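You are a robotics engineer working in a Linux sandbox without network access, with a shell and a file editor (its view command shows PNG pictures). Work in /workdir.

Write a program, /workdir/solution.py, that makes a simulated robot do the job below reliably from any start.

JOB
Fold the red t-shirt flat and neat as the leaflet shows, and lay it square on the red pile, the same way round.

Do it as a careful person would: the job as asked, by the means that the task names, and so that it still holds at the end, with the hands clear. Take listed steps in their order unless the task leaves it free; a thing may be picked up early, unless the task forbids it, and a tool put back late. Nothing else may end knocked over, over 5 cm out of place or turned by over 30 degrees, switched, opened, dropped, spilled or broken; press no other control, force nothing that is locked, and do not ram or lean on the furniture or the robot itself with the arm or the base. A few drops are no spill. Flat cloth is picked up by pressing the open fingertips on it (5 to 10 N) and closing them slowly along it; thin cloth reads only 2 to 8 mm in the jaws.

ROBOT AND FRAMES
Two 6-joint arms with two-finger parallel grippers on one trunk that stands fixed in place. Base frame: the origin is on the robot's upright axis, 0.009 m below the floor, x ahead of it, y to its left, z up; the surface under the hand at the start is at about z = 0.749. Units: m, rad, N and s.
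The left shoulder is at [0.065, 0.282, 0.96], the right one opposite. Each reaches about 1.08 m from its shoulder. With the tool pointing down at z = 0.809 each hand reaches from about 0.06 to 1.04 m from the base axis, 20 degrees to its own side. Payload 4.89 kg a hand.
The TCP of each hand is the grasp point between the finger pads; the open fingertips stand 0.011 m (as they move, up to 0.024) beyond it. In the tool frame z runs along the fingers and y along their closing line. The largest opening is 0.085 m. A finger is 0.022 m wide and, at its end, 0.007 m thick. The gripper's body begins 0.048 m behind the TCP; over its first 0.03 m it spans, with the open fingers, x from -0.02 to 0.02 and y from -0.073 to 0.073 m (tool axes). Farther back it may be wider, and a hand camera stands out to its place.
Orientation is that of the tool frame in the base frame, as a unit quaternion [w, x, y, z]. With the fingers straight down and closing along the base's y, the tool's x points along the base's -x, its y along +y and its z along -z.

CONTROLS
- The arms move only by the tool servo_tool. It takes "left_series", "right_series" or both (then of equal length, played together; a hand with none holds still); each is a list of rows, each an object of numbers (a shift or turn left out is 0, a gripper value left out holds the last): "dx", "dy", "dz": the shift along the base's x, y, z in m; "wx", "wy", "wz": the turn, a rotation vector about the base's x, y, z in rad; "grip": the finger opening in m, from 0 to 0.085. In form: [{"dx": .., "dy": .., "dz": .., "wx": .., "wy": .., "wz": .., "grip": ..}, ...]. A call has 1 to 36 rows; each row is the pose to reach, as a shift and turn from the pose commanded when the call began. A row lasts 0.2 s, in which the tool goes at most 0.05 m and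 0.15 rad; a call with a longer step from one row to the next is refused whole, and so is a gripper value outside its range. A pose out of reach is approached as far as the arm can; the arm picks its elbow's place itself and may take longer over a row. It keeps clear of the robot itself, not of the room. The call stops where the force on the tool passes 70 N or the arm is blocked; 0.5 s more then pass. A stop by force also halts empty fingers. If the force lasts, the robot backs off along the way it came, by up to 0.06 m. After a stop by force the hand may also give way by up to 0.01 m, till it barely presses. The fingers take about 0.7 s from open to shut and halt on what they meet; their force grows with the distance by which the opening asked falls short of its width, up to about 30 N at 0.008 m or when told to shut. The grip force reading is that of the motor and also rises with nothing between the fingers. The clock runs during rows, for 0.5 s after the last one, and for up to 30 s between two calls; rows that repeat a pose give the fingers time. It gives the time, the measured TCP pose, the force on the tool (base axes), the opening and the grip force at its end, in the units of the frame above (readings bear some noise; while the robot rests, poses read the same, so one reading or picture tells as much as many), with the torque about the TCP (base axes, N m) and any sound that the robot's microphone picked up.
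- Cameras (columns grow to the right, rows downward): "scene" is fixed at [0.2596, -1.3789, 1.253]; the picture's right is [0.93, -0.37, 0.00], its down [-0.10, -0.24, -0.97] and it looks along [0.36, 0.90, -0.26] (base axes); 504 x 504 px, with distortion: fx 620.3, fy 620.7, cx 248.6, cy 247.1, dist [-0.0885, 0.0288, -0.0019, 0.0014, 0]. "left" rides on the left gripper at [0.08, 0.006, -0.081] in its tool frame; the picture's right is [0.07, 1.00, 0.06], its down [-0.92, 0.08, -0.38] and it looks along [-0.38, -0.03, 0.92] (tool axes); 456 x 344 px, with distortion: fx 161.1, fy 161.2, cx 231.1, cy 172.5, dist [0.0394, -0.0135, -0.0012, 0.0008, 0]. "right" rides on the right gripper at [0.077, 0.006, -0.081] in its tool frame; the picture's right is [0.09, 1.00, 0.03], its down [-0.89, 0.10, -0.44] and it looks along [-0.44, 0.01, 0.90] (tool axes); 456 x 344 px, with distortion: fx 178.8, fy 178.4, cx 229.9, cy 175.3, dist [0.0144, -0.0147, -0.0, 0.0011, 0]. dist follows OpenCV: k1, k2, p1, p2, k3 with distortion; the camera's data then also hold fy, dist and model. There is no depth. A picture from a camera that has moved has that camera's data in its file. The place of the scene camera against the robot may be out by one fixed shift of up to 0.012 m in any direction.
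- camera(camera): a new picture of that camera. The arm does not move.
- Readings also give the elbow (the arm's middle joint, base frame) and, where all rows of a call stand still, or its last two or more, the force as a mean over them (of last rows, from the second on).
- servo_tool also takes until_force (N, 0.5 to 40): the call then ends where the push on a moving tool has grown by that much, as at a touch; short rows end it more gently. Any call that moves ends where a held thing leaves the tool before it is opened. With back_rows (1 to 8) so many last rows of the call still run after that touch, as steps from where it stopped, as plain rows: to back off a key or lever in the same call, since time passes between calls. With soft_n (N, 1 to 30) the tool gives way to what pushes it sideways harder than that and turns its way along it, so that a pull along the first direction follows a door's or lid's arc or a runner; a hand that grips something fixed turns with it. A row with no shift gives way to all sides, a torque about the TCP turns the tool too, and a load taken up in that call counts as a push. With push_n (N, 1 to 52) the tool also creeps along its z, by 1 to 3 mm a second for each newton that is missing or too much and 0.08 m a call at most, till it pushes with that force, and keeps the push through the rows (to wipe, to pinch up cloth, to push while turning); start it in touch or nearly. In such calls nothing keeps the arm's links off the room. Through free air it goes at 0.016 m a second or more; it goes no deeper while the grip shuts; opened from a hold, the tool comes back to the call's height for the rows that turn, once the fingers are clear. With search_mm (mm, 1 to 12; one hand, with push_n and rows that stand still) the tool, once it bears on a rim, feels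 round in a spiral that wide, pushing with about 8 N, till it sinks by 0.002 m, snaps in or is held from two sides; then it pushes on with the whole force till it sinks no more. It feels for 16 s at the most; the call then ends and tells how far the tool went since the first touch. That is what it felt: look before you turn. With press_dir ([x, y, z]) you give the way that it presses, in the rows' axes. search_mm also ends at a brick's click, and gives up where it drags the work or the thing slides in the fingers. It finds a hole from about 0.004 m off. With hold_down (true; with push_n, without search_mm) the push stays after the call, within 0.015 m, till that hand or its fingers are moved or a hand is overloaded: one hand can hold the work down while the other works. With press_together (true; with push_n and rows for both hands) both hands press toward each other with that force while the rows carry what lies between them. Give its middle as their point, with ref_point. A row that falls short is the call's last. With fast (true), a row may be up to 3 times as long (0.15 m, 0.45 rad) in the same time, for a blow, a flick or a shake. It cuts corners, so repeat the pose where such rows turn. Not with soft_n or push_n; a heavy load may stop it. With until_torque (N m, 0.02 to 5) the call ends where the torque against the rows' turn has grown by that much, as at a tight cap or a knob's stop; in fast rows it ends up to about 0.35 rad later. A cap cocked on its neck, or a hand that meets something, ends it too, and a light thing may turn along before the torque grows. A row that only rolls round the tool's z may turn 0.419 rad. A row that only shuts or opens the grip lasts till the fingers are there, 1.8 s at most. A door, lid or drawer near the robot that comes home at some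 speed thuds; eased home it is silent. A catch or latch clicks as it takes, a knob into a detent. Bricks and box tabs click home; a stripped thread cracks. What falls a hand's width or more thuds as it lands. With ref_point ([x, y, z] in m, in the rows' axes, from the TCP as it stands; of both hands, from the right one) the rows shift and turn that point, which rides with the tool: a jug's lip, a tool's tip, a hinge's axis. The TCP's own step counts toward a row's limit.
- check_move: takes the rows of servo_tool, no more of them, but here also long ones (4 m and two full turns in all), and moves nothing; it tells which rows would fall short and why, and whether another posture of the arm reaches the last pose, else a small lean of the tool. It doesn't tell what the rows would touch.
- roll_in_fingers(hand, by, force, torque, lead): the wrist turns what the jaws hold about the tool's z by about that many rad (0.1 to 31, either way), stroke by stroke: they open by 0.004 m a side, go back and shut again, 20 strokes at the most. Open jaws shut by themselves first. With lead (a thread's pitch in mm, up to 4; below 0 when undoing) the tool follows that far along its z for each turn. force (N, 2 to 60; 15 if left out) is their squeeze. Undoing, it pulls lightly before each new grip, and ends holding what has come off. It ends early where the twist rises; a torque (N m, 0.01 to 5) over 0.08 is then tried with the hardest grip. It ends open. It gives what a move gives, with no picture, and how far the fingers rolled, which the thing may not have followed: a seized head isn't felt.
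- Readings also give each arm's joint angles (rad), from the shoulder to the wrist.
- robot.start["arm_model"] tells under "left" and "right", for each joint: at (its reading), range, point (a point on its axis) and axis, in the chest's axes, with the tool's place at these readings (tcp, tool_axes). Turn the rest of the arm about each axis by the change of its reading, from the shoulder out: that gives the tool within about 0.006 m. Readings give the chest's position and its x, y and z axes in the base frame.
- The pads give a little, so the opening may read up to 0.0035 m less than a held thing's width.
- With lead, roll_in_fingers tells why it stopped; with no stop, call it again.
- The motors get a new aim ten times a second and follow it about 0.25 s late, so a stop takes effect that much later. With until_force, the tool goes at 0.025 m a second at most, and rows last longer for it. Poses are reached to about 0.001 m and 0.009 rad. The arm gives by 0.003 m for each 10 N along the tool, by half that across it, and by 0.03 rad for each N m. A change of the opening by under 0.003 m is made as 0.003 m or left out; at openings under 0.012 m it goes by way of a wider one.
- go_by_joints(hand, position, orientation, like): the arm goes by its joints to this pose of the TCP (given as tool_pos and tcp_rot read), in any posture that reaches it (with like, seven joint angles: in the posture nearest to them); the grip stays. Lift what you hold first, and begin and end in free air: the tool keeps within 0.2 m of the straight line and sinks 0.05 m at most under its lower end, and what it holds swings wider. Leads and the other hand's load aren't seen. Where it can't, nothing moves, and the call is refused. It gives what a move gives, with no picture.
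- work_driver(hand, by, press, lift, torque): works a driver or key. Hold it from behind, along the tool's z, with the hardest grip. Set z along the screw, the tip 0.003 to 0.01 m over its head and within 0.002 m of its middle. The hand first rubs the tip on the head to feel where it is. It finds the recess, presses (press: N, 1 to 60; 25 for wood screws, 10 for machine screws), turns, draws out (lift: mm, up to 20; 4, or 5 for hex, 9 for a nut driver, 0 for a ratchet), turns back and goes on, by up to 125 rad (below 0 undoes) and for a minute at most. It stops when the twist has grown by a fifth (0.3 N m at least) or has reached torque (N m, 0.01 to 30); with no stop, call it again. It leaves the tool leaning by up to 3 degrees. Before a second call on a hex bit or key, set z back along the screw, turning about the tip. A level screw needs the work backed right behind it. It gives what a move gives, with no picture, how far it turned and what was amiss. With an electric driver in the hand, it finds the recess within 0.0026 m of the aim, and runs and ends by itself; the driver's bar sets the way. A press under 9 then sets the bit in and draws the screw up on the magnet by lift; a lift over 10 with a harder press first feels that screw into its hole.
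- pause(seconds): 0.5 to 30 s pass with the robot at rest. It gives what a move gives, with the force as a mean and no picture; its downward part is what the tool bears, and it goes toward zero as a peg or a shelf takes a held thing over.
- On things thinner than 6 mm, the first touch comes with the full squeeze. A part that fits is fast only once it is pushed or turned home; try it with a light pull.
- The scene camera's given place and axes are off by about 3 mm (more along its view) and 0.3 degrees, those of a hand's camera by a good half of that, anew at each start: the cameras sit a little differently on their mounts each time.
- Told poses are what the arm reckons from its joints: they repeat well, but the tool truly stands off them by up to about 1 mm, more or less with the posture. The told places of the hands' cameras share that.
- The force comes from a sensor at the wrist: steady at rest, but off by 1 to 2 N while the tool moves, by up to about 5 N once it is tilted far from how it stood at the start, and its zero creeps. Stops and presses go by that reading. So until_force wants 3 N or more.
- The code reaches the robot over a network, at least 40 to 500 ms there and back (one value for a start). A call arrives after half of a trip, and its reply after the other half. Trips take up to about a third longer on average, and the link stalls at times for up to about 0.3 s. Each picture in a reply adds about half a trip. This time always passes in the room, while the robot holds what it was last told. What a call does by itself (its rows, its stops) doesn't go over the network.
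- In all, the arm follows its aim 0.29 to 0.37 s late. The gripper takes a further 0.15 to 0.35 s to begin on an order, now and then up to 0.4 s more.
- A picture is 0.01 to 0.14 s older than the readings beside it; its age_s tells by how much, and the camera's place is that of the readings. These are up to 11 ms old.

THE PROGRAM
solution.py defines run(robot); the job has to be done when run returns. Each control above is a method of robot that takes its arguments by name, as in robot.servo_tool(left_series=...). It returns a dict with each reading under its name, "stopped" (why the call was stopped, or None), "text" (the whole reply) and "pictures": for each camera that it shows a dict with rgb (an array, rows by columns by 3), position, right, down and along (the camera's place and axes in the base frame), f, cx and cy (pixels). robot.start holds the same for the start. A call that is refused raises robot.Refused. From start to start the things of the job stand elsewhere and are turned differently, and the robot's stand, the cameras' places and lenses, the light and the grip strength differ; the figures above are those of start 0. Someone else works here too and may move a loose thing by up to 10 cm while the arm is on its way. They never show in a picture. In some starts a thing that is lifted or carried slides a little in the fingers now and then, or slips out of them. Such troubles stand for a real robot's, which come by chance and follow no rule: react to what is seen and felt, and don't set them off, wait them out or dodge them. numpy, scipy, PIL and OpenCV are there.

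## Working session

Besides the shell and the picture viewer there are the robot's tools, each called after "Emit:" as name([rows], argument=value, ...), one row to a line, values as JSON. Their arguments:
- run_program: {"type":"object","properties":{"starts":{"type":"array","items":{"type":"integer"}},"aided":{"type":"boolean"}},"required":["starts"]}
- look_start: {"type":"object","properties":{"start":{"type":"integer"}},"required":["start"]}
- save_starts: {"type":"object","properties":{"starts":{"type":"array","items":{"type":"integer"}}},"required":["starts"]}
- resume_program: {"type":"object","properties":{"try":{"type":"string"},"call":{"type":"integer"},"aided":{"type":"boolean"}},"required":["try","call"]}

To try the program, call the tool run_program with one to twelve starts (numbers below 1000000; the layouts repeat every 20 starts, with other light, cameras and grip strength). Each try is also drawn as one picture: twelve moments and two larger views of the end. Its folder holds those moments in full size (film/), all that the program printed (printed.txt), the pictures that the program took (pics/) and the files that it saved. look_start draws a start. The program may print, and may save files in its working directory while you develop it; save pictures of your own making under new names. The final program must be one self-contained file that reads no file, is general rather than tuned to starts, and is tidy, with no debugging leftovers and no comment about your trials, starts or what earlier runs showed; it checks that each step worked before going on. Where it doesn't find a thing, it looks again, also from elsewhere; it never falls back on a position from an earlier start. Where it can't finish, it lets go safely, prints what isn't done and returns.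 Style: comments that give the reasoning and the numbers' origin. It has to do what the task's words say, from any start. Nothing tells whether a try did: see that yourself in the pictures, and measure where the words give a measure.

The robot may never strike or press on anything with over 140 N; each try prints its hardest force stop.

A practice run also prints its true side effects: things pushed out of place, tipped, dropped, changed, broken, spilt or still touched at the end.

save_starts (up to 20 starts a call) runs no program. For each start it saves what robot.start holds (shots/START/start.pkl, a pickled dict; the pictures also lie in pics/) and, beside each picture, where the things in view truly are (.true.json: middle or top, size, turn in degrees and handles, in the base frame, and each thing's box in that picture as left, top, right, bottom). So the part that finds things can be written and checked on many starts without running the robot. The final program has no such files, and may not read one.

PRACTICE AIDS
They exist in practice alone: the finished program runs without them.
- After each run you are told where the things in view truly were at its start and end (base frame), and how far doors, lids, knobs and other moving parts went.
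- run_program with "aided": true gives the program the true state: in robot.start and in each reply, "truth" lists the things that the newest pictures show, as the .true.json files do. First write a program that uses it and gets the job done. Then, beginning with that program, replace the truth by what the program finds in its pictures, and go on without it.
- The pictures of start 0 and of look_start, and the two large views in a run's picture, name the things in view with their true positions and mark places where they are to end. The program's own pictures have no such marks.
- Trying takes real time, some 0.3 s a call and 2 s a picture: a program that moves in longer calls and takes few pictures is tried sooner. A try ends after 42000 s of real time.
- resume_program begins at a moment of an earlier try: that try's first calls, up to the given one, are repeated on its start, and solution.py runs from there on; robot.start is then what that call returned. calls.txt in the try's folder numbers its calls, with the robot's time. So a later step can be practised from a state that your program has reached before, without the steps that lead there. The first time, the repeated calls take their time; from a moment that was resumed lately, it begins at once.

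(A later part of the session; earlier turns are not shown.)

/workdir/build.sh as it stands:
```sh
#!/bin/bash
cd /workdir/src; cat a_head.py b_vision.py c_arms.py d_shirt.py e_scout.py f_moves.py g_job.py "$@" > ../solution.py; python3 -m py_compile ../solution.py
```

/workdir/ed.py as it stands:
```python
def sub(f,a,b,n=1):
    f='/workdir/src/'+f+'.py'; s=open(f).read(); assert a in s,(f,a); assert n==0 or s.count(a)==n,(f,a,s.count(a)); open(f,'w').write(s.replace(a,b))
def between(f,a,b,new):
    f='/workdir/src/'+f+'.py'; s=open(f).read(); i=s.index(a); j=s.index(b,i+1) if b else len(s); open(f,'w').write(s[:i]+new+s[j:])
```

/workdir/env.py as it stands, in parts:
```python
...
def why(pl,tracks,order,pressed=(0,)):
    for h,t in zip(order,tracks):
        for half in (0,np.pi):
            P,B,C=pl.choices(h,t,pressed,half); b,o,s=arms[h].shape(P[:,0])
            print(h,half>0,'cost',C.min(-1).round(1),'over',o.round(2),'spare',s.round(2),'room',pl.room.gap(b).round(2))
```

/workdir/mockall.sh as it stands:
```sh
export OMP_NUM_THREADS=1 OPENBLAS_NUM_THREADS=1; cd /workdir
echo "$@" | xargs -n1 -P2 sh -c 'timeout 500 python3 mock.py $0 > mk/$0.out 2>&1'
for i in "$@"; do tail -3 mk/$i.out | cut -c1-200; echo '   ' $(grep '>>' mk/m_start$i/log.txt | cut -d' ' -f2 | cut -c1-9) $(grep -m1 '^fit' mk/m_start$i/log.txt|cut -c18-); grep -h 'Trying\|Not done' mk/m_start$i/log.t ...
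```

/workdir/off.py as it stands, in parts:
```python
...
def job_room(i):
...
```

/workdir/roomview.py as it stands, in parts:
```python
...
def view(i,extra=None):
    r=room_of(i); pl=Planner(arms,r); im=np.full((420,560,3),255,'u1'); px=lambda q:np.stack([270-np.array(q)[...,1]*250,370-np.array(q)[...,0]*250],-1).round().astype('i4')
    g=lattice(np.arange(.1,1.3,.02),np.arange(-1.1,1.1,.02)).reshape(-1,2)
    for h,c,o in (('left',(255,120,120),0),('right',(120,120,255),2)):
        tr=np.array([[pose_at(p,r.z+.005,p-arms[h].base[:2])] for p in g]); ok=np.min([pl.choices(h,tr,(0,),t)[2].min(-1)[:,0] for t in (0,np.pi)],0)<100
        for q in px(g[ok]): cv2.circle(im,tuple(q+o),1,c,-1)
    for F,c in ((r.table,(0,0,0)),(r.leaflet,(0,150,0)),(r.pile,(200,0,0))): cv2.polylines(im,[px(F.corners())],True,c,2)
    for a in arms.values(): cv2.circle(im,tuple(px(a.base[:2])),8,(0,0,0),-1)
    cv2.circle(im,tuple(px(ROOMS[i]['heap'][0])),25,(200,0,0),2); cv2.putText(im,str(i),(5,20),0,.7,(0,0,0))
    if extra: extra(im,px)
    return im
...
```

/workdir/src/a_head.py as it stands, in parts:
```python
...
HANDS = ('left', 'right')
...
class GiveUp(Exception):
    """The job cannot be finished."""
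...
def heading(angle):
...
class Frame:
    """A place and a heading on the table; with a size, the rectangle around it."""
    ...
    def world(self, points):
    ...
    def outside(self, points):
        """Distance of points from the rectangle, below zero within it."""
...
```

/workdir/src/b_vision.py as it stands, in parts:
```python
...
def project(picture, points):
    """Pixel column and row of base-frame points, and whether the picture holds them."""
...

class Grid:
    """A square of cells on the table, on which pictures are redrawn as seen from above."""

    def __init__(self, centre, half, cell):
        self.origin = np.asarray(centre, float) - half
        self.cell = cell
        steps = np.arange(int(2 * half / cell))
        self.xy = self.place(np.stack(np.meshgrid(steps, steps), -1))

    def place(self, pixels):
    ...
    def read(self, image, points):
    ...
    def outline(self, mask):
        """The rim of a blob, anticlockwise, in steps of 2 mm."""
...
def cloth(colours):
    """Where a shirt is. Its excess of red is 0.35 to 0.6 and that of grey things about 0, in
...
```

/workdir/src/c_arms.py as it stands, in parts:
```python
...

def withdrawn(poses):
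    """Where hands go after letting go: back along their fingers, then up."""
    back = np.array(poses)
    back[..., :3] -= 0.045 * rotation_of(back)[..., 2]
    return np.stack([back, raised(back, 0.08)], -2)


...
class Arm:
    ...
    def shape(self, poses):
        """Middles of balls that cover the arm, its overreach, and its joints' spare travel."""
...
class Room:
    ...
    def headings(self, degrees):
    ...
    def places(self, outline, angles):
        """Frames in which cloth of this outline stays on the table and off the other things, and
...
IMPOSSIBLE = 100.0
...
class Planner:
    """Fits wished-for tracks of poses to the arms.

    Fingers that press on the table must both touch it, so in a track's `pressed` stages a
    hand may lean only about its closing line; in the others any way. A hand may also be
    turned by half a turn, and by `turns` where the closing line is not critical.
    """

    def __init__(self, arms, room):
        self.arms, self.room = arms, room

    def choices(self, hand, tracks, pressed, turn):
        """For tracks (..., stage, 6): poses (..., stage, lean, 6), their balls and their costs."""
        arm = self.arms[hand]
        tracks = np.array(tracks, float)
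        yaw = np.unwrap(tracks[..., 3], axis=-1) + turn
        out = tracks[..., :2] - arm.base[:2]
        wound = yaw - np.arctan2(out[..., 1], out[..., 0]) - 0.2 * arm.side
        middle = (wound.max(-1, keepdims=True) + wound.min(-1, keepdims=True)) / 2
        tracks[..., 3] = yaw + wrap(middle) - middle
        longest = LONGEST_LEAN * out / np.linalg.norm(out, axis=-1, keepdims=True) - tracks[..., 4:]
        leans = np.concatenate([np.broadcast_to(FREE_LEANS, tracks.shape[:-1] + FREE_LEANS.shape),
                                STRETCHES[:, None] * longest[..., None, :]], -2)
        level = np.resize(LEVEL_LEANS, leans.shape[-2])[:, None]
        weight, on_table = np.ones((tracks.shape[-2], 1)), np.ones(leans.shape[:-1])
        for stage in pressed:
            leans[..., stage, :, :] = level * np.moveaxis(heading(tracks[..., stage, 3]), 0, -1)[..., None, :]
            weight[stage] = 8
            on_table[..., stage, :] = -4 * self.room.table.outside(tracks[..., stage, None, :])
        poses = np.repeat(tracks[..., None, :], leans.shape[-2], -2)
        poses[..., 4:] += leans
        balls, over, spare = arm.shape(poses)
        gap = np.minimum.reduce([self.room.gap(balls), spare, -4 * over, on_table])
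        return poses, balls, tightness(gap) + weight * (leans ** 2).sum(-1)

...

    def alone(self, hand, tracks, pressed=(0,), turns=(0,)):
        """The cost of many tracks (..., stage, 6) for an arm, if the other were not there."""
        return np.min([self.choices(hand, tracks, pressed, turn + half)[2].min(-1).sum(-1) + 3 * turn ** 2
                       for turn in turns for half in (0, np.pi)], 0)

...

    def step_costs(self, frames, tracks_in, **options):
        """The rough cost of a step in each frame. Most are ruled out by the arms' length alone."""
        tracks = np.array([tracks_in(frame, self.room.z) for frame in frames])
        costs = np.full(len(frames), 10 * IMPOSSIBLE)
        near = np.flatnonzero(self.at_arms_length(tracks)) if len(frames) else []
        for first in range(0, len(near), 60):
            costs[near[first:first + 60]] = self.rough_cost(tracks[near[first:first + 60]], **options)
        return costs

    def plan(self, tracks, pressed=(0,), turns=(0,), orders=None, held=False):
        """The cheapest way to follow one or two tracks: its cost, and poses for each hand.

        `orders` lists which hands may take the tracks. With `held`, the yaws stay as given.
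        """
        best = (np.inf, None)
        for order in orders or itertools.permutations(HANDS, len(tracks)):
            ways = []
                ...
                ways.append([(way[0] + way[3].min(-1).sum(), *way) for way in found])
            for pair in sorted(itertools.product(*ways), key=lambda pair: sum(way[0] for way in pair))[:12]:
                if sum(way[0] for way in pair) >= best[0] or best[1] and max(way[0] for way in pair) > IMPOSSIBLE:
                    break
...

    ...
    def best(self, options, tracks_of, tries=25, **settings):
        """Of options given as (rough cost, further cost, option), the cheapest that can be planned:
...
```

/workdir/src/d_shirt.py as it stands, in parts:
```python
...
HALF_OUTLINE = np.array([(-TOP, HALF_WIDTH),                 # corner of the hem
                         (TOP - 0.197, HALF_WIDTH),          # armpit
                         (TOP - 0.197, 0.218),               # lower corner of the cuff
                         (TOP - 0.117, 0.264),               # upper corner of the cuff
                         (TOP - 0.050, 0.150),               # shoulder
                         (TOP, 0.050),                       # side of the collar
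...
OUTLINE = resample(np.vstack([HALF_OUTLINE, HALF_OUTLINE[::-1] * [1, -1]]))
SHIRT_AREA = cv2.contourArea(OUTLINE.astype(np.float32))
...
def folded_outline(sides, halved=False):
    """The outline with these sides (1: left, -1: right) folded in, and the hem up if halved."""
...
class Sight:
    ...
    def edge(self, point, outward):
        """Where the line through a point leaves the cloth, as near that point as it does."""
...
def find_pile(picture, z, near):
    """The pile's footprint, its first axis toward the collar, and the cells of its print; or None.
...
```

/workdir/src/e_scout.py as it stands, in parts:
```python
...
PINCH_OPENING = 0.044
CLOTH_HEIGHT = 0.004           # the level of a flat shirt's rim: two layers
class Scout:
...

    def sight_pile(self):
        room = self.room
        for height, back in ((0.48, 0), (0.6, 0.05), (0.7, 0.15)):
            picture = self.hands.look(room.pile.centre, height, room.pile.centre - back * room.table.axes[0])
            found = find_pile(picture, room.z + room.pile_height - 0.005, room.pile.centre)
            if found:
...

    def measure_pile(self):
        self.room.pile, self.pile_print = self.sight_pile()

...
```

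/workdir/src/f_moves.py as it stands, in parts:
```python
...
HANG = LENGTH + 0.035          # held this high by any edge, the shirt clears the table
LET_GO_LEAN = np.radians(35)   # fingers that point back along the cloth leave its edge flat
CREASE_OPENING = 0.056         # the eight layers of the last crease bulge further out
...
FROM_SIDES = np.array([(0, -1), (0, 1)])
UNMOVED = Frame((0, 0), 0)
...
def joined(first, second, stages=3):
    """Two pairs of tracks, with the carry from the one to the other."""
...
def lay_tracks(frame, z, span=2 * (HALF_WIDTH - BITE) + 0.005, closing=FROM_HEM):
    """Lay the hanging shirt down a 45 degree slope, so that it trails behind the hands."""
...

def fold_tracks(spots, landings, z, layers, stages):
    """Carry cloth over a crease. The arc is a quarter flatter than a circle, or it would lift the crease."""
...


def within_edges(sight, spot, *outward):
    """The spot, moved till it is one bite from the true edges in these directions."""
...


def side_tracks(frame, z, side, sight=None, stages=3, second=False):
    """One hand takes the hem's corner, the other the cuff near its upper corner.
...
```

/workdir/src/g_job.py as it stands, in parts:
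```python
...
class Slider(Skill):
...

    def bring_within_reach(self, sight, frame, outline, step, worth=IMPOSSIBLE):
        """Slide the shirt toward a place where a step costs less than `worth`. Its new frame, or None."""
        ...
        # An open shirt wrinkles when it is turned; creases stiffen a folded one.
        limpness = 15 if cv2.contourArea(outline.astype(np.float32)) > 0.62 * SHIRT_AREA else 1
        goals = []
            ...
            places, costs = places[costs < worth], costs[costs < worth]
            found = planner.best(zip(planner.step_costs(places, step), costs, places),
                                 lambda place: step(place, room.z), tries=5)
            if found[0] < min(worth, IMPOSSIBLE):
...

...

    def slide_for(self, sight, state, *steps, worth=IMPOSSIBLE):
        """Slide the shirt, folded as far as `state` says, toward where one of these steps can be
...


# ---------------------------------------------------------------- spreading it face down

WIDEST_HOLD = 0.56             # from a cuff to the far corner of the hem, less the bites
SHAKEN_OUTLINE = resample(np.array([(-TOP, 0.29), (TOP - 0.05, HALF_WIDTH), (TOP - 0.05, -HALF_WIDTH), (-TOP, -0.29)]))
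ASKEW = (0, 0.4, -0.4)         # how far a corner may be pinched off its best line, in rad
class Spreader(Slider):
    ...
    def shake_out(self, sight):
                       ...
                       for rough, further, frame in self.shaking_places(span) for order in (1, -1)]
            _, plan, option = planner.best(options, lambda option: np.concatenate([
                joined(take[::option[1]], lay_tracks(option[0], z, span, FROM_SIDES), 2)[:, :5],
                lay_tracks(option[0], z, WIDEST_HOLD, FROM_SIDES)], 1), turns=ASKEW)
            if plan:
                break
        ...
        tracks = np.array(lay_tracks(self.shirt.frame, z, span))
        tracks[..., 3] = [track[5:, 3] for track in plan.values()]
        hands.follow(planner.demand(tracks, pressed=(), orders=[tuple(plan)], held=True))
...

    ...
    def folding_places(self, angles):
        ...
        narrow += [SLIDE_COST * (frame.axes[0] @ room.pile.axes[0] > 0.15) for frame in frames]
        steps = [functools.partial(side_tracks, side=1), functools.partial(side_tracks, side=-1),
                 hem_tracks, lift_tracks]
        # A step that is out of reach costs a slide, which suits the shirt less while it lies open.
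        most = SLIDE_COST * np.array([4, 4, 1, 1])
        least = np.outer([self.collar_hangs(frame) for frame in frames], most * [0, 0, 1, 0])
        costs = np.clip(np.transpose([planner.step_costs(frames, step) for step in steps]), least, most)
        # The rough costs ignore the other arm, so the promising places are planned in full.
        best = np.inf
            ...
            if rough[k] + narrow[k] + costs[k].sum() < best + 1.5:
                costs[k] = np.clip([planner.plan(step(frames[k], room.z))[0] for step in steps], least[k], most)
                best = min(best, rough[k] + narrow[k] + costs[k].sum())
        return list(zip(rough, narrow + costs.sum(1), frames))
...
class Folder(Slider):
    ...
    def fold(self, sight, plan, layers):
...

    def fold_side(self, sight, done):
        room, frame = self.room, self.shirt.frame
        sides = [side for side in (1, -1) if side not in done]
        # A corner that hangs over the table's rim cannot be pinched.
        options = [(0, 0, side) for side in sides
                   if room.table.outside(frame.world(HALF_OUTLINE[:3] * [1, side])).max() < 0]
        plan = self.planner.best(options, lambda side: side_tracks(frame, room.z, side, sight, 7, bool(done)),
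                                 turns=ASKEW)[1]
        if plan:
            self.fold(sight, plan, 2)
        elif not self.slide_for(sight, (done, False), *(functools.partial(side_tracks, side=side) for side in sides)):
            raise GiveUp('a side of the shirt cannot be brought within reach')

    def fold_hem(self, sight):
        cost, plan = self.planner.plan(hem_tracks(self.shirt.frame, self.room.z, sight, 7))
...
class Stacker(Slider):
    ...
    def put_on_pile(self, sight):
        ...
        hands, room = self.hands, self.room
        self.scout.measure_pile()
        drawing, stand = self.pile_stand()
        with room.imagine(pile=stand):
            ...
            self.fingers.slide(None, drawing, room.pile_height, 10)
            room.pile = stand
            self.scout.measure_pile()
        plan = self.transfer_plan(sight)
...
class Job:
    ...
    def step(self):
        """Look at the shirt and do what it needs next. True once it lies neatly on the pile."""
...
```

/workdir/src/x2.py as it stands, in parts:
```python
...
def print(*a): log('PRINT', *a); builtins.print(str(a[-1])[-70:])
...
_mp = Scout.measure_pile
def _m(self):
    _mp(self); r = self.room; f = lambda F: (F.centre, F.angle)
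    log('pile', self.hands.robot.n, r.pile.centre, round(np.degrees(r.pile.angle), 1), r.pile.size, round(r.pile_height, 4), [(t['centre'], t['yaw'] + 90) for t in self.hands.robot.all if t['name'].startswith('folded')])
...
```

```bash
cd /workdir && python3 - <<'E'
from ed import *
sub('b_vision','''class Grid:''','''def greyed(picture, rim, z):
    """The picture with a flat thing of this rim painted out."""
    rgb = picture['rgb'].copy()
    pixels = np.transpose(project(picture, np.c_[rim, np.full(len(rim), z)]))
    if pixels[:, 2].any():
        cv2.fillPoly(rgb, [pixels[pixels[:, 2] > 0, :2].round().astype(np.int32)], np.median(rgb, (0, 1)))
    return dict(picture, rgb=rgb)


class Grid:''')
sub('e_scout','''    def sight_pile(self):
        room = self.room
''','''    def sight_pile(self, shirt=None):
        """The pile's footprint and print. A shirt that was sighted is left out: close by, the two would merge."""
        room = self.room
''')
sub('e_scout','''            found = find_pile(picture,''','''            if shirt:
                picture = greyed(picture, shirt.rim, room.z + CLOTH_HEIGHT)
            found = find_pile(picture,''')
sub('e_scout','''    def measure_pile(self):
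        self.room.pile, self.pile_print = self.sight_pile()''','''    def measure_pile(self, shirt=None):
        self.room.pile, self.pile_print = self.sight_pile(shirt)''')
sub('g_job','''        self.scout.measure_pile()
        drawing, stand''','''        self.scout.measure_pile(sight)
        drawing, stand''')
sub('g_job','''            room.pile = stand
            self.scout.measure_pile()''','''            room.pile = stand
            self.scout.measure_pile(sight)''')
sub('x2','''def _m(self):
    _mp(self);''','''def _m(self, *a):
    _mp(self, *a);''')
sub('g_job','limpness = 15 if cv2.contourArea(outline.astype(np.float32)) > 0.62 * SHIRT_AREA else 1','limpness = 12 if cv2.contourArea(outline.astype(np.float32)) > 0.62 * SHIRT_AREA else 2.5')
sub('g_job','''            _, plan, option = planner.best(options, lambda option: np.concatenate([
                joined(take[::option[1]], lay_tracks(option[0], z, span, FROM_SIDES), 2)[:, :5],
                lay_tracks(option[0], z, WIDEST_HOLD, FROM_SIDES)], 1), turns=ASKEW)
''','''            _, plan, option = planner.best(options, lambda option: shake_tracks(take[::option[1]], option[0], z, span),
                                           turns=ASKEW)
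''')
sub('g_job','track[5:, 3] for track','track[5:9, 3] for track')
sub('g_job','''WIDEST_HOLD = 0.56             # from a cuff to the far corner of the hem, less the bites
''','')
sub('f_moves','''LET_GO_LEAN = ''','''WIDEST_HOLD = 0.56             # from a cuff to the far corner of the hem, less the bites
LET_GO_LEAN = ''')
sub('f_moves','''def fold_tracks(''','''def shake_tracks(take, frame, z, span):
    """Lift the shirt, draw the hands apart (stage 5) and lay it down. How far they get is not
    known beforehand, so the tracks hold the lay at the widest and at the narrowest."""
    narrow = joined(take, lay_tracks(frame, z, span, FROM_SIDES), 2)
    return np.concatenate([narrow[:, :5], lay_tracks(frame, z, WIDEST_HOLD, FROM_SIDES), narrow[:, -1:]], 1)


def fold_tracks(''')
E
./build.sh dev.py x2.py;  ./mockall.sh 419 247 207 7; grep slide mk/m_start{419,247,207,7}/log.txt | grep -v '#'
```

```text
  !! arms 7 -0.013 pinch lift shake_out
room 419 sim 405 awake 130 cpu 115 on pile [-0.118 -0.102] [0.129 0.102]
    shake_out fetch bring_wit shake_out lay_by_he fold_side fold_side bring_wit fold_side fold_hem bring_wit fold_hem put_on_pi bring_wit put_on_pi bring_wit put_on_pi push_home push_home push_home 0.007 [0.844 0.048] 174.5
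room 247 sim 328 awake 108 cpu 28 on pile [-0.119 -0.104] [0.128 0.101]
    shake_out fetch bring_wit shake_out lay_by_he fetch bring_wit lay_by_he fold_side fold_side bring_wit fold_side fold_hem bring_wit fold_hem put_on_pi 0.007 [0.804 0.067] 155.4
room 207 sim 350 awake 113 cpu 101 on pile [-0.121 -0.104] [0.127 0.101]
    shake_out lay_by_he fold_side fold_side bring_wit fold_side fold_hem bring_wit fold_hem put_on_pi bring_wit put_on_pi bring_wit push_home push_home push_home 0.007 [ 0.815 -0.186] 245.2
room 7 sim 211 awake 69 cpu 59 on pile [-0.194  0.102] [0.076 0.401]
    shake_out lay_by_he fold_side fold_side fold_hem bring_wit fold_hem put_on_pi bring_wit put_down 0.006 [ 0.674 -0.163] 140.5
      1 Not done: folding the shirt and laying it on the pile (the folded shirt cannot be brought within reach).
mk/m_start419/log.txt:slide [0. 0.] 0.0 [-0.147 -0.165] 0.0
mk/m_start419/log.txt:slide [0.844 0.048] 174.0 [0.978 0.088] 222.0
mk/m_start419/log.txt:slide [0.979 0.089] 221.0 [0.849 0.043] 281.0
mk/m_start419/log.txt:slide [0.851 0.037] 281.0 [0.886 0.074] 461.0
mk/m_start419/log.txt:slide [0.886 0.075] 461.0 [0.863 0.102] 449.0
mk/m_start247/log.txt:slide [0. 0.] 0.0 [-0.19  -0.017] 0.0
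mk/m_start247/log.txt:slide [0. 0.] 0.0 [ 0.082 -0.012] 0.0
mk/m_start247/log.txt:slide [0.803 0.066] 155.0 [0.958 0.025] 239.0
mk/m_start247/log.txt:slide [0.958 0.026] 239.0 [0.805 0.111] 71.0
mk/m_start207/log.txt:slide [ 0.814 -0.186] 245.0 [ 0.882 -0.132] 149.0
mk/m_start207/log.txt:slide [ 0.882 -0.133] 149.0 [ 0.811 -0.094] 53.0
mk/m_start207/log.txt:slide [ 0.815 -0.089] 53.0 [ 0.745 -0.09 ] 53.0
mk/m_start7/log.txt:slide [ 0.674 -0.163] 140.0 [ 0.66  -0.234] 224.0
```

```bash
cd /workdir && cat > t7.py <<'E'
import pickle,numpy as np
R=pickle.load(open('rooms.pkl','rb')); G=[]
for i in sorted(R):
    v=np.r_[R[i]['table'][0],R[i]['table'][1]*.5,R[i]['pile'][0]]
    for g in G:
        if np.abs(g[0]-v).max()<.02: g[1].append(i); break
    else: G.append((v,[i]))
G.sort(key=lambda g:-g[0][0]); print(len(G))
for v,l in G[:34]: print(v[:2].round(2),round(np.degrees(v[2]*2)),v[3:].round(2),l)
print(' '.join(str(g[1][0]) for g in G[:44]),file=open('far.txt','w'))
E
python3 t7.py; export OMP_NUM_THREADS=1 OPENBLAS_NUM_THREADS=1; cat far.txt | xargs -n4 -P2 python3 t5.py 2>&1 | sed 's/np.float64//g; s/array//g; s/[()]//g'
```

```text
40
[ 1.05 -0.12] -6 [ 0.89 -0.52] [19, 219, 319, 419]
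[ 0.99 -0.08] -40 [ 0.72 -0.28] [247]
[ 0.96 -0.11] -2 [ 0.78 -0.54] [38, 238, 258]
[ 0.9  -0.15] -47 [ 0.48 -0.31] [18]
[ 0.89 -0.06] -46 [ 0.5  -0.24] [415]
[ 0.88 -0.05] 1 [ 0.83 -0.45] [28]
[ 0.87 -0.09] 1 [ 0.77 -0.52] [223, 303]
[ 0.86 -0.3 ] -40 [ 0.59 -0.5 ] [207]
[0.86 0.08] -181 [1.04 0.39] [201, 241, 501]
[ 0.86 -0.23] -40 [ 0.59 -0.43] [227, 307]
[ 0.82 -0.1 ] -3 [ 0.66 -0.52] [11]
[0.82 0.04] -2 [ 0.66 -0.32] [6, 226, 406, 506, 526]
[ 0.8  -0.38] -40 [ 0.53 -0.58] [7, 27, 507, 527, 547]
[ 0.79 -0.13] -2 [ 0.61 -0.43] [1, 221, 301, 401, 521, 541]
[ 0.79 -0.09] -3 [ 0.68 -0.45] [0]
[ 0.79 -0.09] -3 [ 0.6  -0.46] [13, 213, 233, 253, 313, 533]
[ 0.76 -0.11] -2 [ 0.6  -0.47] [206, 246, 306, 546]
[ 0.76 -0.1 ] -2 [ 0.58 -0.53] [558]
[ 0.74 -0.05] 6 [ 0.68 -0.45] [200, 240, 300, 400, 500, 540]
[ 0.74 -0.19] -6 [ 0.58 -0.59] [39, 239, 259, 519, 539, 559, 1019]
[ 0.73 -0.1 ] 1 [ 0.57 -0.36] [14, 214, 234, 254, 314, 514, 534, 554]
[ 0.73 -0.11] -2 [ 0.62 -0.4 ] [5, 205, 225, 245, 305, 505, 525, 545]
[ 0.72 -0.04] 1 [ 0.62 -0.47] [3, 203, 503, 523, 543, 500003]
[ 0.72 -0.09] -3 [ 0.56 -0.52] [211, 231, 251, 311, 411, 511, 531, 551]
[ 0.71 -0.15] -5 [ 0.55 -0.52] [9, 209, 229, 249, 309, 509, 529, 549]
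[ 0.7  -0.07] 6 [ 0.6 -0.5] [16, 36, 216, 236, 256, 316, 416, 516, 536, 556]
[ 0.69 -0.11] 2 [ 0.63 -0.49] [317]
[ 0.68 -0.06] 1 [ 0.63 -0.45] [8, 208, 228, 248, 308, 508, 528, 548]
[ 0.68 -0.02] -1 [ 0.55 -0.44] [22, 202, 502]
[ 0.66 -0.06] -1 [ 0.52 -0.47] [15, 215, 235, 255, 315, 515, 535, 555]
[ 0.66 -0.1 ] -2 [ 0.48 -0.53] [218, 318, 518, 538]
[0.65 0.03] -4 [ 0.51 -0.22] [10, 210, 230, 250, 310, 410, 510, 530, 550]
[ 0.64 -0.06] 2 [ 0.58 -0.45] [17, 257, 417, 517, 537, 557]
[ 0.64 -0.13] -2 [ 0.45 -0.5 ] [413, 513, 553]
Still running in the background as job /tmp/bash_jobs.1000/a6b660416b04 (pid 13982).
```

```bash
tail -n +36 /tmp/bash_jobs.1000/a6b660416b04/stdout | sort -k3 -n -r | cut -c1-120
```

```text
19 47 63.5 [0.83 , 0.049], 180.0, 0.126 [4, 6, 99, 6, 99, 99, 0]
247 8 59.4 [0.805, 0.066], 195.0, 0.13 [4, 2, 99, 2, 99, 99, 0]
18 94 46.1 [ 0.804, -0.043], 210.0, 0.035 [4, 6, 99, 5, 99, 99, 0]
415 101 44.2 [0.771, 0.065], 165.0, 0.07 [3, 1, 99, 1, 99, 99, 1]
201 349 41.7 [ 0.755, -0.242], 255.0, 0.006 [6, 2, 99, 2, 99, 99, 1]
38 433 36.6 [ 0.758, -0.075], 180.0, 0.096 [2, 5, 9, 4, 4, 99, 0]
207 140 36.6 [ 0.815, -0.185], 285.0, -0.013 [4, 99, 1, 99, 1, 99, 1]
7 308 34.6 [ 0.676, -0.164], 180.0, 0.126 [3, 0, 1, 0, 1, 99, 0]
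227 164 30.6 [ 0.7  , -0.106], 180.0, 0.096 [3, 2, 5, 2, 2, 99, 0]
28 956 20.9 [0.706, 0.157], 195.0, 0.07 [2, 2, 2, 2, 2, 99, 0]
223 1170 19.4 [0.727, 0.147], 195.0, 0.04 [2, 3, 2, 2, 2, 99, 0]
11 1300 16.4 [0.716, 0.06 ], 180.0, 0.006 [1, 2, 4, 2, 4, 99, 0]
6 970 15.7 [0.71 , 0.164], 210.0, 0.005 [3, 3, 1, 2, 1, 99, 0]
13 1565 13.4 [0.686, 0.063], 180.0, 0.006 [1, 2, 2, 2, 2, 99, 0]
1 1175 13.4 [0.688, 0.113], 195.0, 0.01 [1, 2, 1, 2, 1, 99, 0]
0 1539 13.4 [0.686, 0.063], 180.0, 0.006 [1, 2, 2, 2, 2, 99, 0]
10 1155 10.9 [0.602, 0.157], 210.0, -0.055 [2, 2, 1, 2, 1, 99, 0]
206 1762 9.3 [0.657, 0.012], 180.0, 0.006 [1, 1, 1, 1, 1, 4, 0]
39 2217 8.3 [ 0.612, -0.029], 195.0, 0.04 [0, 1, 0, 1, 0, 1, 0]
22 1387 7.9 [0.597, 0.102], 210.0, -0.025 [1, 0, 0, 0, 0, 99, 0]
14 1563 7.9 [0.613, 0.077], 180.0, 0.006 [0, 2, 1, 2, 1, 1, 0]
16 2175 7.5 [0.628, 0.069], 255.0, -0.012 [2, 2, 0, 2, 0, 2, 1]
558 1997 7.3 [0.651, 0.019], 180.0, 0.006 [0, 1, 1, 1, 1, 2, 0]
211 1942 7.1 [0.617, 0.065], 180.0, 0.006 [0, 1, 1, 1, 1, 2, 0]
9 2021 6.4 [0.614, 0.007], 180.0, 0.006 [0, 1, 1, 1, 1, 2, 0]
8 1986 6.4 [0.568, 0.03 ], 150.0, 0.004 [0, 0, 1, 0, 1, 2, 0]
200 2354 6.0 [0.613, 0.058], 165.0, 0.01 [0, 0, 1, 0, 1, 1, 0]
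15 2017 5.6 [ 0.553, -0.002], 210.0, 0.005 [0, 1, 0, 1, 0, 2, 0]
3 2192 5.3 [0.609, 0.047], 180.0, 0.006 [0, 1, 0, 1, 0, 1, 0]
5 1817 4.6 [0.619, 0.013], 180.0, 0.006 [0, 0, 1, 0, 1, 0, 0]
317 2412 3.9 [0.603, 0.067], 180.0, -0.024 [0, 1, 1, 1, 1, 1, 0]
218 2726 3.2 [0.581, 0.022], 180.0, -0.024 [0, 0, 0, 0, 0, 2, 0]
220 2720 3.1 [0.532, 0.091], 180.0, -0.024 [0, 0, 0, 0, 0, 2, 0]
2 2367 3.1 [0.544, 0.007], 210.0, -0.025 [1, 0, 0, 0, 0, 2, 0]
12 2893 3.1 [ 0.601, -0.061], 180.0, -0.054 [1, 0, 1, 0, 1, 1, 0]
4 2844 3.0 [0.541, 0.087], 135.0, -0.023 [0, 0, 1, 0, 1, 1, 0]
17 2446 3.0 [0.553, 0.054], 195.0, -0.02 [0, 0, 0, 0, 0, 2, 0]
413 2658 2.6 [0.563, 0.051], 195.0, -0.02 [1, 0, 0, 0, 0, 1, 0]
243 3345 2.0 [0.52 , 0.024], 210.0, -0.055 [0, 0, 0, 0, 0, 2, 0]
217 2918 1.8 [ 0.537, -0.027], 210.0, -0.055 [0, 0, 0, 0, 0, 1, 0]
```

```bash
cd /workdir && cat > t8.py <<'E'
exec(open('/workdir/off.py').read())
T=(0,.4,-.4,.8,-.8)
for i in map(int,sys.argv[1:]):
    job=job_room(i); r=job.room; P=job.scout.planner
    fs,nar=r.places(OUTLINE,r.headings(15)); c=P.step_costs(fs,lay_tracks,pressed=()); k=c<100; fs,nar,c=fs[k],nar[k],c[k]
    s=[P.step_costs(fs,functools.partial(side_tracks,side=q),turns=T) for q in(1,-1)]; tot=nar+c+s[0]+s[1]; out=[]
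    for k in np.argsort(tot)[:14]:
        if tot[k]>100: break
        f=fs[k]; v=[P.plan(lay_tracks(f,r.z),pressed=())[0]]+[P.plan(side_tracks(f,r.z,q),turns=T)[0] for q in(1,-1)]
        out.append((round(sum(v)+nar[k]),int(np.degrees(f.angle-r.table.angle).round()),float(r.table.outside(f.world(OUTLINE)).max().round(3)),f.centre.round(2).tolist(),np.minimum(v,99).round().tolist()))
    print(i,'two',sorted(out)[:2])
    s=[P.step_costs(fs,lambda f,z:side_tracks(f,z,q)[j:j+1],turns=ASKEW) for q in(1,-1) for j in (0,1)]; tot=nar+c+sum(s); out=[]
    for k in np.argsort(tot)[:14]:
        f=fs[k]; v=P.plan(lay_tracks(f,r.z),pressed=())[0]
        out.append((round(tot[k]+v-c[k]),int(np.degrees(f.angle-r.table.angle).round()),float(r.table.outside(f.world(OUTLINE)).max().round(3)),f.centre.round(2).tolist(),np.minimum(np.array(s)[:,k],99).round().tolist()))
    print(i,'one',sorted(out)[:2])
E
export OMP_NUM_THREADS=1 OPENBLAS_NUM_THREADS=1; echo 19 247 18 415 38 207 7 227 | xargs -n1 -P2 python3 t8.py
```

```text
247 two []
247 one [(158, 195, 0.13, [0.81, 0.07], [1.0, 0.0, 5.0, 99.0]), (161, 195, 0.13, [0.82, 0.09], [2.0, 0.0, 8.0, 99.0])]
19 two [(45, 180, 0.126, [0.83, 0.02], [4.0, 7.0, 11.0]), (45, 180, 0.126, [0.83, 0.05], [4.0, 6.0, 12.0])]
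19 one [(36, 180, 0.126, [0.83, 0.02], [3.0, 0.0, 5.0, 0.0]), (36, 180, 0.126, [0.83, 0.05], [4.0, 0.0, 4.0, 0.0])]
18 two [(23, 180, 0.096, [0.72, -0.04], [4.0, 1.0, 4.0]), (26, 180, 0.096, [0.74, -0.02], [4.0, 1.0, 6.0])]
18 one [(24, 180, 0.096, [0.72, -0.04], [0.0, 0.0, 4.0, 0.0]), (27, 180, 0.096, [0.74, -0.02], [0.0, 0.0, 8.0, 0.0])]
415 two [(20, 165, 0.07, [0.73, 0.02], [3.0, 3.0, 5.0]), (20, 165, 0.07, [0.75, 0.04], [3.0, 2.0, 6.0])]
415 one [(19, 165, 0.07, [0.73, 0.02], [1.0, 1.0, 5.0, 0.0]), (20, 180, 0.096, [0.71, 0.04], [0.0, 0.0, 2.0, 0.0])]
207 two [(29, 165, 0.07, [0.81, -0.1], [8.0, 1.0, 10.0]), (31, 180, 0.126, [0.68, -0.15], [3.0, 2.0, 2.0])]
207 one [(16, 285, -0.013, [0.82, -0.18], [9.0, 2.0, 1.0, 0.0]), (30, 180, 0.126, [0.68, -0.15], [1.0, 0.0, 1.0, 0.0])]
38 two [(21, 180, 0.066, [0.79, -0.05], [3.0, 5.0, 4.0]), (22, 180, 0.066, [0.79, 0.04], [3.0, 4.0, 7.0])]
38 one [(15, 180, 0.066, [0.79, 0.01], [2.0, 0.0, 2.0, 0.0]), (15, 180, 0.066, [0.79, 0.04], [2.0, 0.0, 1.0, 0.0])]
7 two [(28, 180, 0.126, [0.68, -0.16], [3.0, 0.0, 1.0]), (29, 180, 0.126, [0.64, -0.21], [3.0, 2.0, 0.0])]
7 one [(6, 285, -0.013, [0.75, -0.27], [2.0, 0.0, 0.0, 0.0]), (7, 270, -0.006, [0.79, -0.26], [3.0, 0.0, 0.0, 0.0])]
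227 two [(22, 165, 0.04, [0.78, -0.1], [7.0, 2.0, 7.0]), (22, 165, 0.07, [0.76, -0.08], [6.0, 3.0, 5.0])]
227 one [(21, 180, 0.096, [0.7, -0.11], [1.0, 0.0, 2.0, 0.0]), (22, 180, 0.096, [0.72, -0.08], [1.0, 0.0, 3.0, 0.0])]
```

```bash
cd /workdir && python3 - <<'E'
from ed import *
sub('c_arms','''def withdrawn(poses):''','''def turned(poses, by):
    return poses + np.r_[0, 0, 0, by, 0, 0]


def withdrawn(poses):''')
sub('c_arms','''    turned by half a turn, and by `turns` where the closing line is not critical.
''','''    turned by half a turn, and by `turns` where the closing line is not critical: one list of
    angles for all tracks or one for each, which `turning` applies.
''')
sub('c_arms','''    def choices(self, hand, tracks, pressed, turn):''','''    def choices(self, hand, tracks, pressed):''')
sub('c_arms','np.unwrap(tracks[..., 3], axis=-1) + turn','np.unwrap(tracks[..., 3], axis=-1)')
between('c_arms','    def alone(','    def step_costs(','''    def ways(self, hand, tracks, turns=(0,), pressed=(0,), turning=turned, held=False):
        """For each way to turn a hand: its least cost, that of the turn itself, and its choices."""
        for turn, half in itertools.product(turns, (0,) if held else (0, np.pi)):
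            poses, balls, costs = self.choices(hand, turned(turning(tracks, turn), half), pressed)
            yield 3 * turn ** 2 + costs.min(-1).sum(-1), 3 * turn ** 2, poses, balls, costs

    def alone(self, hand, tracks, **options):
        """The cost of many tracks (..., stage, 6) for an arm, if the other were not there."""
        return np.min([way[0] for way in self.ways(hand, tracks, **options)], 0)

    def rough_cost(self, tracks, turns=(0,), **options):
        """The cost of many sets of tracks (set, track, stage, 6), the arms taken one by one."""
        costs = [{hand: self.alone(hand, track, turns=angles, **options) for hand in HANDS}
                 for track, angles in zip(tracks.swapaxes(0, 1), itertools.cycle(np.atleast_2d(turns)))]
        return np.min([sum(cost[hand] for cost, hand in zip(costs, order))
                       for order in itertools.permutations(HANDS, len(costs))], 0)

''')
between('c_arms','    def plan(','            for pair in sorted(itertools.product(*ways)','''    def plan(self, tracks, turns=(0,), orders=None, **options):
        """The cheapest way to follow one or two tracks: its cost, and poses for each hand.

        `orders` lists which hands may take the tracks. With `held`, the yaws stay as given.
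        """
        best = (np.inf, None)
        for order in orders or itertools.permutations(HANDS, len(tracks)):
            ways = [self.ways(*each, **options) for each in zip(order, tracks, itertools.cycle(np.atleast_2d(turns)))]
''')
sub('f_moves','''def within_edges(''','''def skewed(tracks, angle):
    """Folding tracks with the pinch turned about the finger on the cloth. A fold mirrors the
    cloth, so the hand ends turned as far the other way."""
    tracks = np.array(tracks)
    first, turn = tracks[..., 0, :], Frame((0, 0), angle)
    to_finger = PINCH_OPENING / 2 * np.moveaxis(heading(first[..., 3] + np.pi / 2), 0, -1)
    first[..., :2] += to_finger - turn.world(to_finger)
    first[..., 4:] = turn.world(first[..., 4:])
    tracks[..., 3] += angle * np.cos(np.linspace(0, np.pi, tracks.shape[-2]))
    return tracks


def side_skews(side):
    """How the two pinches of a side fold may be turned, so that an arm can lean out to reach.
    The corner of the hem can be taken all the way round to the hem's own edge."""
    return dict(turns=[side * np.linspace(-0.8, 1.6, 7), np.linspace(-0.8, 0.8, 7)], turning=skewed)


def within_edges(''')
E
cat > t8.py <<'E'
exec(open('/workdir/off.py').read())
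if len(sys.argv)==1:
    for s in (1,-1):
        t=skewed(side_tracks(UNMOVED,0,s)[0],side_skews(s)['turns'][0][-1]); print(s,t)
for i in map(int,sys.argv[1:]):
    job=job_room(i); r=job.room; P=job.scout.planner
    fs,nar=r.places(OUTLINE,r.headings(15)); c=P.step_costs(fs,lay_tracks,pressed=()); k=c<100; fs,nar,c=fs[k],nar[k],c[k]
    s=[P.step_costs(fs,functools.partial(side_tracks,side=q),**side_skews(q)) for q in(1,-1)]; tot=nar+c+s[0]+s[1]; out=[]
    for k in np.argsort(tot)[:20]:
        if tot[k]>100: break
        f=fs[k]; v=[P.plan(lay_tracks(f,r.z),pressed=())[0]]; p=[P.plan(side_tracks(f,r.z,q),**side_skews(q)) for q in(1,-1)]; v+=[q[0] for q in p]
        out.append((round(sum(v)+nar[k]),int(np.degrees(f.angle-r.table.angle).round()),float(r.table.outside(f.world(OUTLINE)).max().round(3)),f.centre.round(2).tolist(),np.minimum(v,99).round().tolist(),[[round(float(t[0,3]-t[-1,3])/2,1) for t in q[1].values()] for q in p]))
    print(i,*sorted(out)[:2],sep='\n   ')
E
python3 t8.py
```

```text
1 [[-0.24   0.145  0.005 -1.517  0.07   0.004]
 [-0.217  0.093  0.052 -3.117 -0.008  0.305]
 [-0.215  0.039  0.019 -4.717 -0.015  0.611]]
-1 [[-0.24  -0.145  0.005 -1.625  0.07  -0.004]
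 [-0.217 -0.093  0.052 -0.025 -0.008 -0.305]
 [-0.215 -0.039  0.019  1.575 -0.015 -0.611]]
```

```bash
cd /workdir && export OMP_NUM_THREADS=1 OPENBLAS_NUM_THREADS=1; time (echo 19 247 18 415 38 207 7 227 28 | xargs -n1 -P2 python3 t8.py)
```

```text
247
19
   (146, 180, 0.126, [0.82, -0.04], [4.0, 10.0, 99.0], [[0.0, 0.0], [0.0, 0.0]])
   (147, 180, 0.126, [0.83, 0.02], [4.0, 8.0, 99.0], [[0.4, 0.3], [0.0, 0.0]])
18
   (23, 180, 0.096, [0.72, -0.04], [4.0, 1.0, 4.0], [[0.0, 0.0], [0.8, 0.0]])
   (24, 180, 0.096, [0.74, -0.02], [4.0, 1.0, 5.0], [[0.0, -0.3], [0.8, 0.0]])
415
   (18, 165, 0.07, [0.73, 0.02], [3.0, 2.0, 4.0], [[0.0, 0.3], [0.8, 0.0]])
   (19, 165, 0.07, [0.75, 0.04], [3.0, 1.0, 5.0], [[0.0, 0.3], [0.8, 0.0]])
207
   (25, 165, 0.07, [0.81, -0.1], [8.0, 1.0, 7.0], [[0.0, 0.3], [0.8, 0.3]])
   (30, 180, 0.126, [0.68, -0.15], [3.0, 2.0, 1.0], [[0.0, 0.3], [0.4, -0.3]])
7
   (28, 180, 0.126, [0.66, -0.19], [3.0, 1.0, 0.0], [[-0.4, 0.3], [0.0, -0.3]])
   (28, 180, 0.126, [0.68, -0.16], [3.0, 0.0, 1.0], [[0.0, 0.3], [0.4, -0.3]])
38
   (22, 180, 0.066, [0.79, -0.05], [3.0, 5.0, 5.0], [[0.0, -0.5], [-0.4, 0.0]])
   (23, 180, 0.066, [0.79, 0.04], [3.0, 4.0, 7.0], [[0.4, 0.0], [0.0, 0.5]])
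227
   (19, 195, 0.07, [0.76, -0.08], [3.0, 2.0, 5.0], [[0.0, 0.0], [0.8, -0.3]])
   (20, 165, 0.04, [0.78, -0.1], [7.0, 1.0, 5.0], [[0.4, 0.0], [0.8, 0.0]])
28
   (12, 195, 0.04, [0.74, 0.1], [2.0, 4.0, 1.0], [[-0.4, 0.0], [0.0, 0.0]])
   (13, 0, 0.03, [0.74, 0.04], [5.0, 1.0, 2.0], [[-0.4, 0.0], [0.4, 0.0]])
real	1m7.899s
user	1m36.114s
sys	0m16.839s
```

```bash
cd /workdir && cat > t9.py <<'E'
exec(open('/workdir/off.py').read())
for i,c,a in ((7,(.75,-.27),285),(7,(.79,-.26),270),(19,(.83,.02),180)):
    job=job_room(i); r=job.room; P=job.scout.planner; f=Frame(c,r.table.angle+np.radians(a)); print(i,a,'lay',P.plan(lay_tracks(f,r.z),pressed=())[0])
    for q in (1,-1):
        T=side_tracks(f,r.z,q); S=side_skews(q)
        print(' side',q,round(P.plan(T,**S)[0]),round(P.plan(side_tracks(f,r.z,q,None,7),**S)[0]))
        for j in (0,1):
            for h in HANDS: print('   ',['hem','cuff'][j],T[j][0][:2],h,[int(min(w[0],99)) for w in P.ways(h,T[j],S['turns'][j],turning=skewed)])
E
python3 t9.py
```

```text
7 285 lay 3.1430166589371393
 side 1 15 15
    hem [ 0.993 -0.141] left [99, 99, 99, 99, 99, 99, 99, 99, 99, 99, 12, 99, 99, 99]
    hem [ 0.993 -0.141] right [2, 3, 1, 1, 2, 2, 99, 99, 99, 99, 99, 99, 9, 99]
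    cuff [ 0.94  -0.481] left [99, 99, 99, 99, 99, 99, 99, 99, 99, 99, 99, 99, 99, 99]
    cuff [ 0.94  -0.481] right [2, 2, 1, 1, 0, 0, 0, 0, 0, 0, 1, 1, 2, 2]
 side -1 1 1
    hem [ 0.688 -0.001] left [2, 2, 1, 1, 0, 0, 1, 1, 2, 2, 5, 4, 99, 9]
    hem [ 0.688 -0.001] right [2, 1, 0, 0, 0, 0, 1, 0, 99, 1, 99, 4, 99, 7]
    cuff [ 0.465 -0.265] left [4, 3, 2, 2, 2, 2, 1, 1, 2, 2, 2, 2, 3, 4]
    cuff [ 0.465 -0.265] right [99, 1, 0, 0, 0, 0, 0, 0, 0, 0, 0, 0, 1, 1]
7 270 lay 2.803823522909407
 side 1 275 275
    hem [ 1.059 -0.198] left [99, 99, 99, 99, 99, 99, 99, 99, 99, 99, 99, 99, 99, 99]
    hem [ 1.059 -0.198] right [3, 99, 3, 3, 6, 5, 99, 99, 99, 99, 99, 99, 99, 99]
    cuff [ 0.919 -0.514] left [99, 99, 99, 99, 99, 99, 99, 99, 99, 99, 99, 99, 99, 99]
    cuff [ 0.919 -0.514] right [2, 2, 99, 1, 99, 0, 0, 0, 0, 0, 1, 1, 2, 3]
 side -1 2 3
    hem [0.799 0.015] left [3, 3, 1, 1, 1, 1, 1, 1, 3, 3, 99, 5, 99, 8]
    hem [0.799 0.015] right [3, 2, 0, 0, 0, 0, 99, 0, 99, 2, 99, 4, 99, 7]
    cuff [ 0.516 -0.182] left [3, 3, 2, 2, 2, 2, 2, 2, 2, 2, 2, 2, 3, 3]
    cuff [ 0.516 -0.182] right [99, 1, 99, 0, 0, 0, 0, 0, 0, 0, 0, 0, 1, 1]
19 180 lay 4.008970235811765
 side 1 7 10
    hem [ 1.031 -0.168] left [99, 99, 99, 99, 99, 99, 99, 99, 99, 99, 99, 99, 99, 99]
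    hem [ 1.031 -0.168] right [99, 99, 3, 99, 3, 99, 3, 99, 6, 99, 99, 99, 99, 99]
    cuff [ 0.692 -0.229] left [99, 99, 99, 99, 1, 1, 0, 1, 0, 99, 1, 99, 99, 99]
    cuff [ 0.692 -0.229] right [99, 99, 99, 99, 1, 1, 0, 99, 0, 99, 0, 99, 1, 99]
 side -1 110 110
    hem [1.064 0.166] left [99, 99, 99, 5, 99, 4, 99, 6, 99, 99, 99, 99, 99, 99]
    hem [1.064 0.166] right [99, 99, 99, 99, 99, 99, 99, 99, 99, 99, 99, 99, 99, 99]
    cuff [0.742 0.291] left [99, 1, 99, 0, 99, 0, 99, 0, 99, 1, 99, 99, 99, 99]
    cuff [0.742 0.291] right [99, 99, 99, 99, 99, 99, 4, 4, 2, 2, 99, 99, 99, 99]
```

```bash
cd /workdir && python3 - <<'E'
from ed import *
sub('g_job','def bring_within_reach(self, sight, frame, outline, step, worth=IMPOSSIBLE):','def bring_within_reach(self, sight, frame, outline, step, worth=IMPOSSIBLE, **settings):')
sub('g_job','''zip(planner.step_costs(places, step), costs, places),
                                 lambda place: step(place, room.z), tries=5)''','''zip(planner.step_costs(places, step, **settings), costs, places),
                                 lambda place: step(place, room.z), tries=5, **settings)''')
between('g_job','    def slide_for(','\n\n# ---------------------------------------------------------------- spreading','''    def slide_for(self, sight, state, step, **settings):
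        """Slide the shirt, folded as far as `state` says, toward where a step can be done.
        False if there is no such place."""
        frame = self.bring_within_reach(sight, self.shirt.frame, folded_outline(*state), step, **settings)
        self.shirt.frame = frame or self.shirt.frame
        return bool(frame)
''')
sub('g_job','''        steps = [functools.partial(side_tracks, side=1), functools.partial(side_tracks, side=-1),
                 hem_tracks, lift_tracks]
''','''        steps = [(functools.partial(side_tracks, side=side), side_skews(side)) for side in (1, -1)]
        steps += [(hem_tracks, {}), (lift_tracks, {})]
''')
sub('g_job','''        costs = np.clip(np.transpose([planner.step_costs(frames, step) for step in steps]), least, most)
''','''        costs = np.transpose([planner.step_costs(frames, step, **how) for step, how in steps]).clip(least, most)
''')
sub('g_job','''                costs[k] = np.clip([planner.plan(step(frames[k], room.z))[0] for step in steps], least[k], most)
''','''                planned = [planner.plan(step(frames[k], room.z), **how)[0] for step, how in steps]
                costs[k] = np.clip(planned, least[k], most)
''')
between('g_job','    def fold_side(','    def fold_hem(','''    def fold_side(self, sight, done):
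        room, frame = self.room, self.shirt.frame
        sides = [side for side in (1, -1) if side not in done]
        # A corner that hangs over the table's rim cannot be pinched.
        plans = [self.planner.plan(side_tracks(frame, room.z, side, sight, 7, bool(done)), **side_skews(side))
                 for side in sides if room.table.outside(frame.world(HALF_OUTLINE[:3] * [1, side])).max() < 0]
        cost, plan = min(plans, key=lambda plan: plan[0], default=(IMPOSSIBLE, None))
        if cost < IMPOSSIBLE:
            self.fold(sight, plan, 2)
        elif not any(self.slide_for(sight, (done, False), functools.partial(side_tracks, side=side), **side_skews(side))
                     for side in sides):
            raise GiveUp('a side of the shirt cannot be brought within reach')

''')
s=open('env.py').read().replace('pl.choices(h,t,pressed,half)','pl.choices(h,turned(t,half),pressed)'); open('env.py','w').write(s)
s=open('roomview.py').read().replace('pl.choices(h,tr,(0,),t)','pl.choices(h,turned(tr,t),(0,))'); open('roomview.py','w').write(s)
E
./build.sh dev.py x2.py;  ./mockall.sh 419 207 7 415 2 0; grep slide mk/m_start{419,207,7,415,0}/log.txt | grep -v '#'
```

```text
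  !! arms 7 -0.013 pinch lift shake_out
room 419 sim 325 awake 110 cpu 54 on pile [-0.119 -0.103] [0.127 0.102]
    shake_out fetch bring_wit shake_out lay_by_he fold_side fold_side fold_hem bring_wit fold_hem put_on_pi bring_wit push_home push_home push_home 0.006 [ 0.803 -0.069] 174.5
room 207 sim 299 awake 101 cpu 67 on pile [-0.121 -0.105] [0.127 0.102]
    shake_out lay_by_he fold_side fold_side fold_hem bring_wit fold_hem put_on_pi bring_wit push_home push_home push_home 0.006 [ 0.682 -0.149] 140.3
room 7 sim 193 awake 64 cpu 60 on pile [-0.025  0.116] [0.181 0.367]
    shake_out lay_by_he fold_side fold_side fold_hem put_on_pi bring_wit put_down 0.006 [ 0.75 -0.269] 245.4
      1 Not done: folding the shirt and laying it on the pile (the folded shirt cannot be brought within reach).
room 415 sim 262 awake 93 cpu 30 on pile [-0.119 -0.101] [0.126 0.103]
    shake_out fetch bring_wit shake_out lay_by_he fold_side fold_side fold_hem bring_wit fold_hem put_on_pi 0.008 [0.727 0.025] 119.3
room 2 sim 230 awake 81 cpu 107 on pile [-0.118 -0.102] [0.128 0.103]
    shake_out lay_by_he fold_side fold_side fold_hem put_on_pi push_home push_home 0.007 [0.543 0.006] 209.0
room 0 sim 290 awake 100 cpu 109 on pile [-0.12  -0.103] [0.127 0.102]
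    shake_out lay_by_he fold_side fold_side fold_hem bring_wit fold_hem put_on_pi push_home push_home push_home push_home 0.006 [0.687 0.093] 177.0
mk/m_start419/log.txt:slide [0. 0.] 0.0 [-0.147 -0.165] 0.0
mk/m_start419/log.txt:slide [ 0.803 -0.069] 174.0 [ 0.808 -0.065] 78.0
mk/m_start207/log.txt:slide [ 0.683 -0.149] 140.0 [ 0.811 -0.094] 56.0
mk/m_start415/log.txt:slide [0. 0.] 0.0 [-0.149 -0.033] 0.0
mk/m_start415/log.txt:slide [0.727 0.025] 119.0 [0.797 0.   ] 23.0
mk/m_start0/log.txt:slide [0.686 0.092] 177.0 [0.627 0.032] 261.0
```

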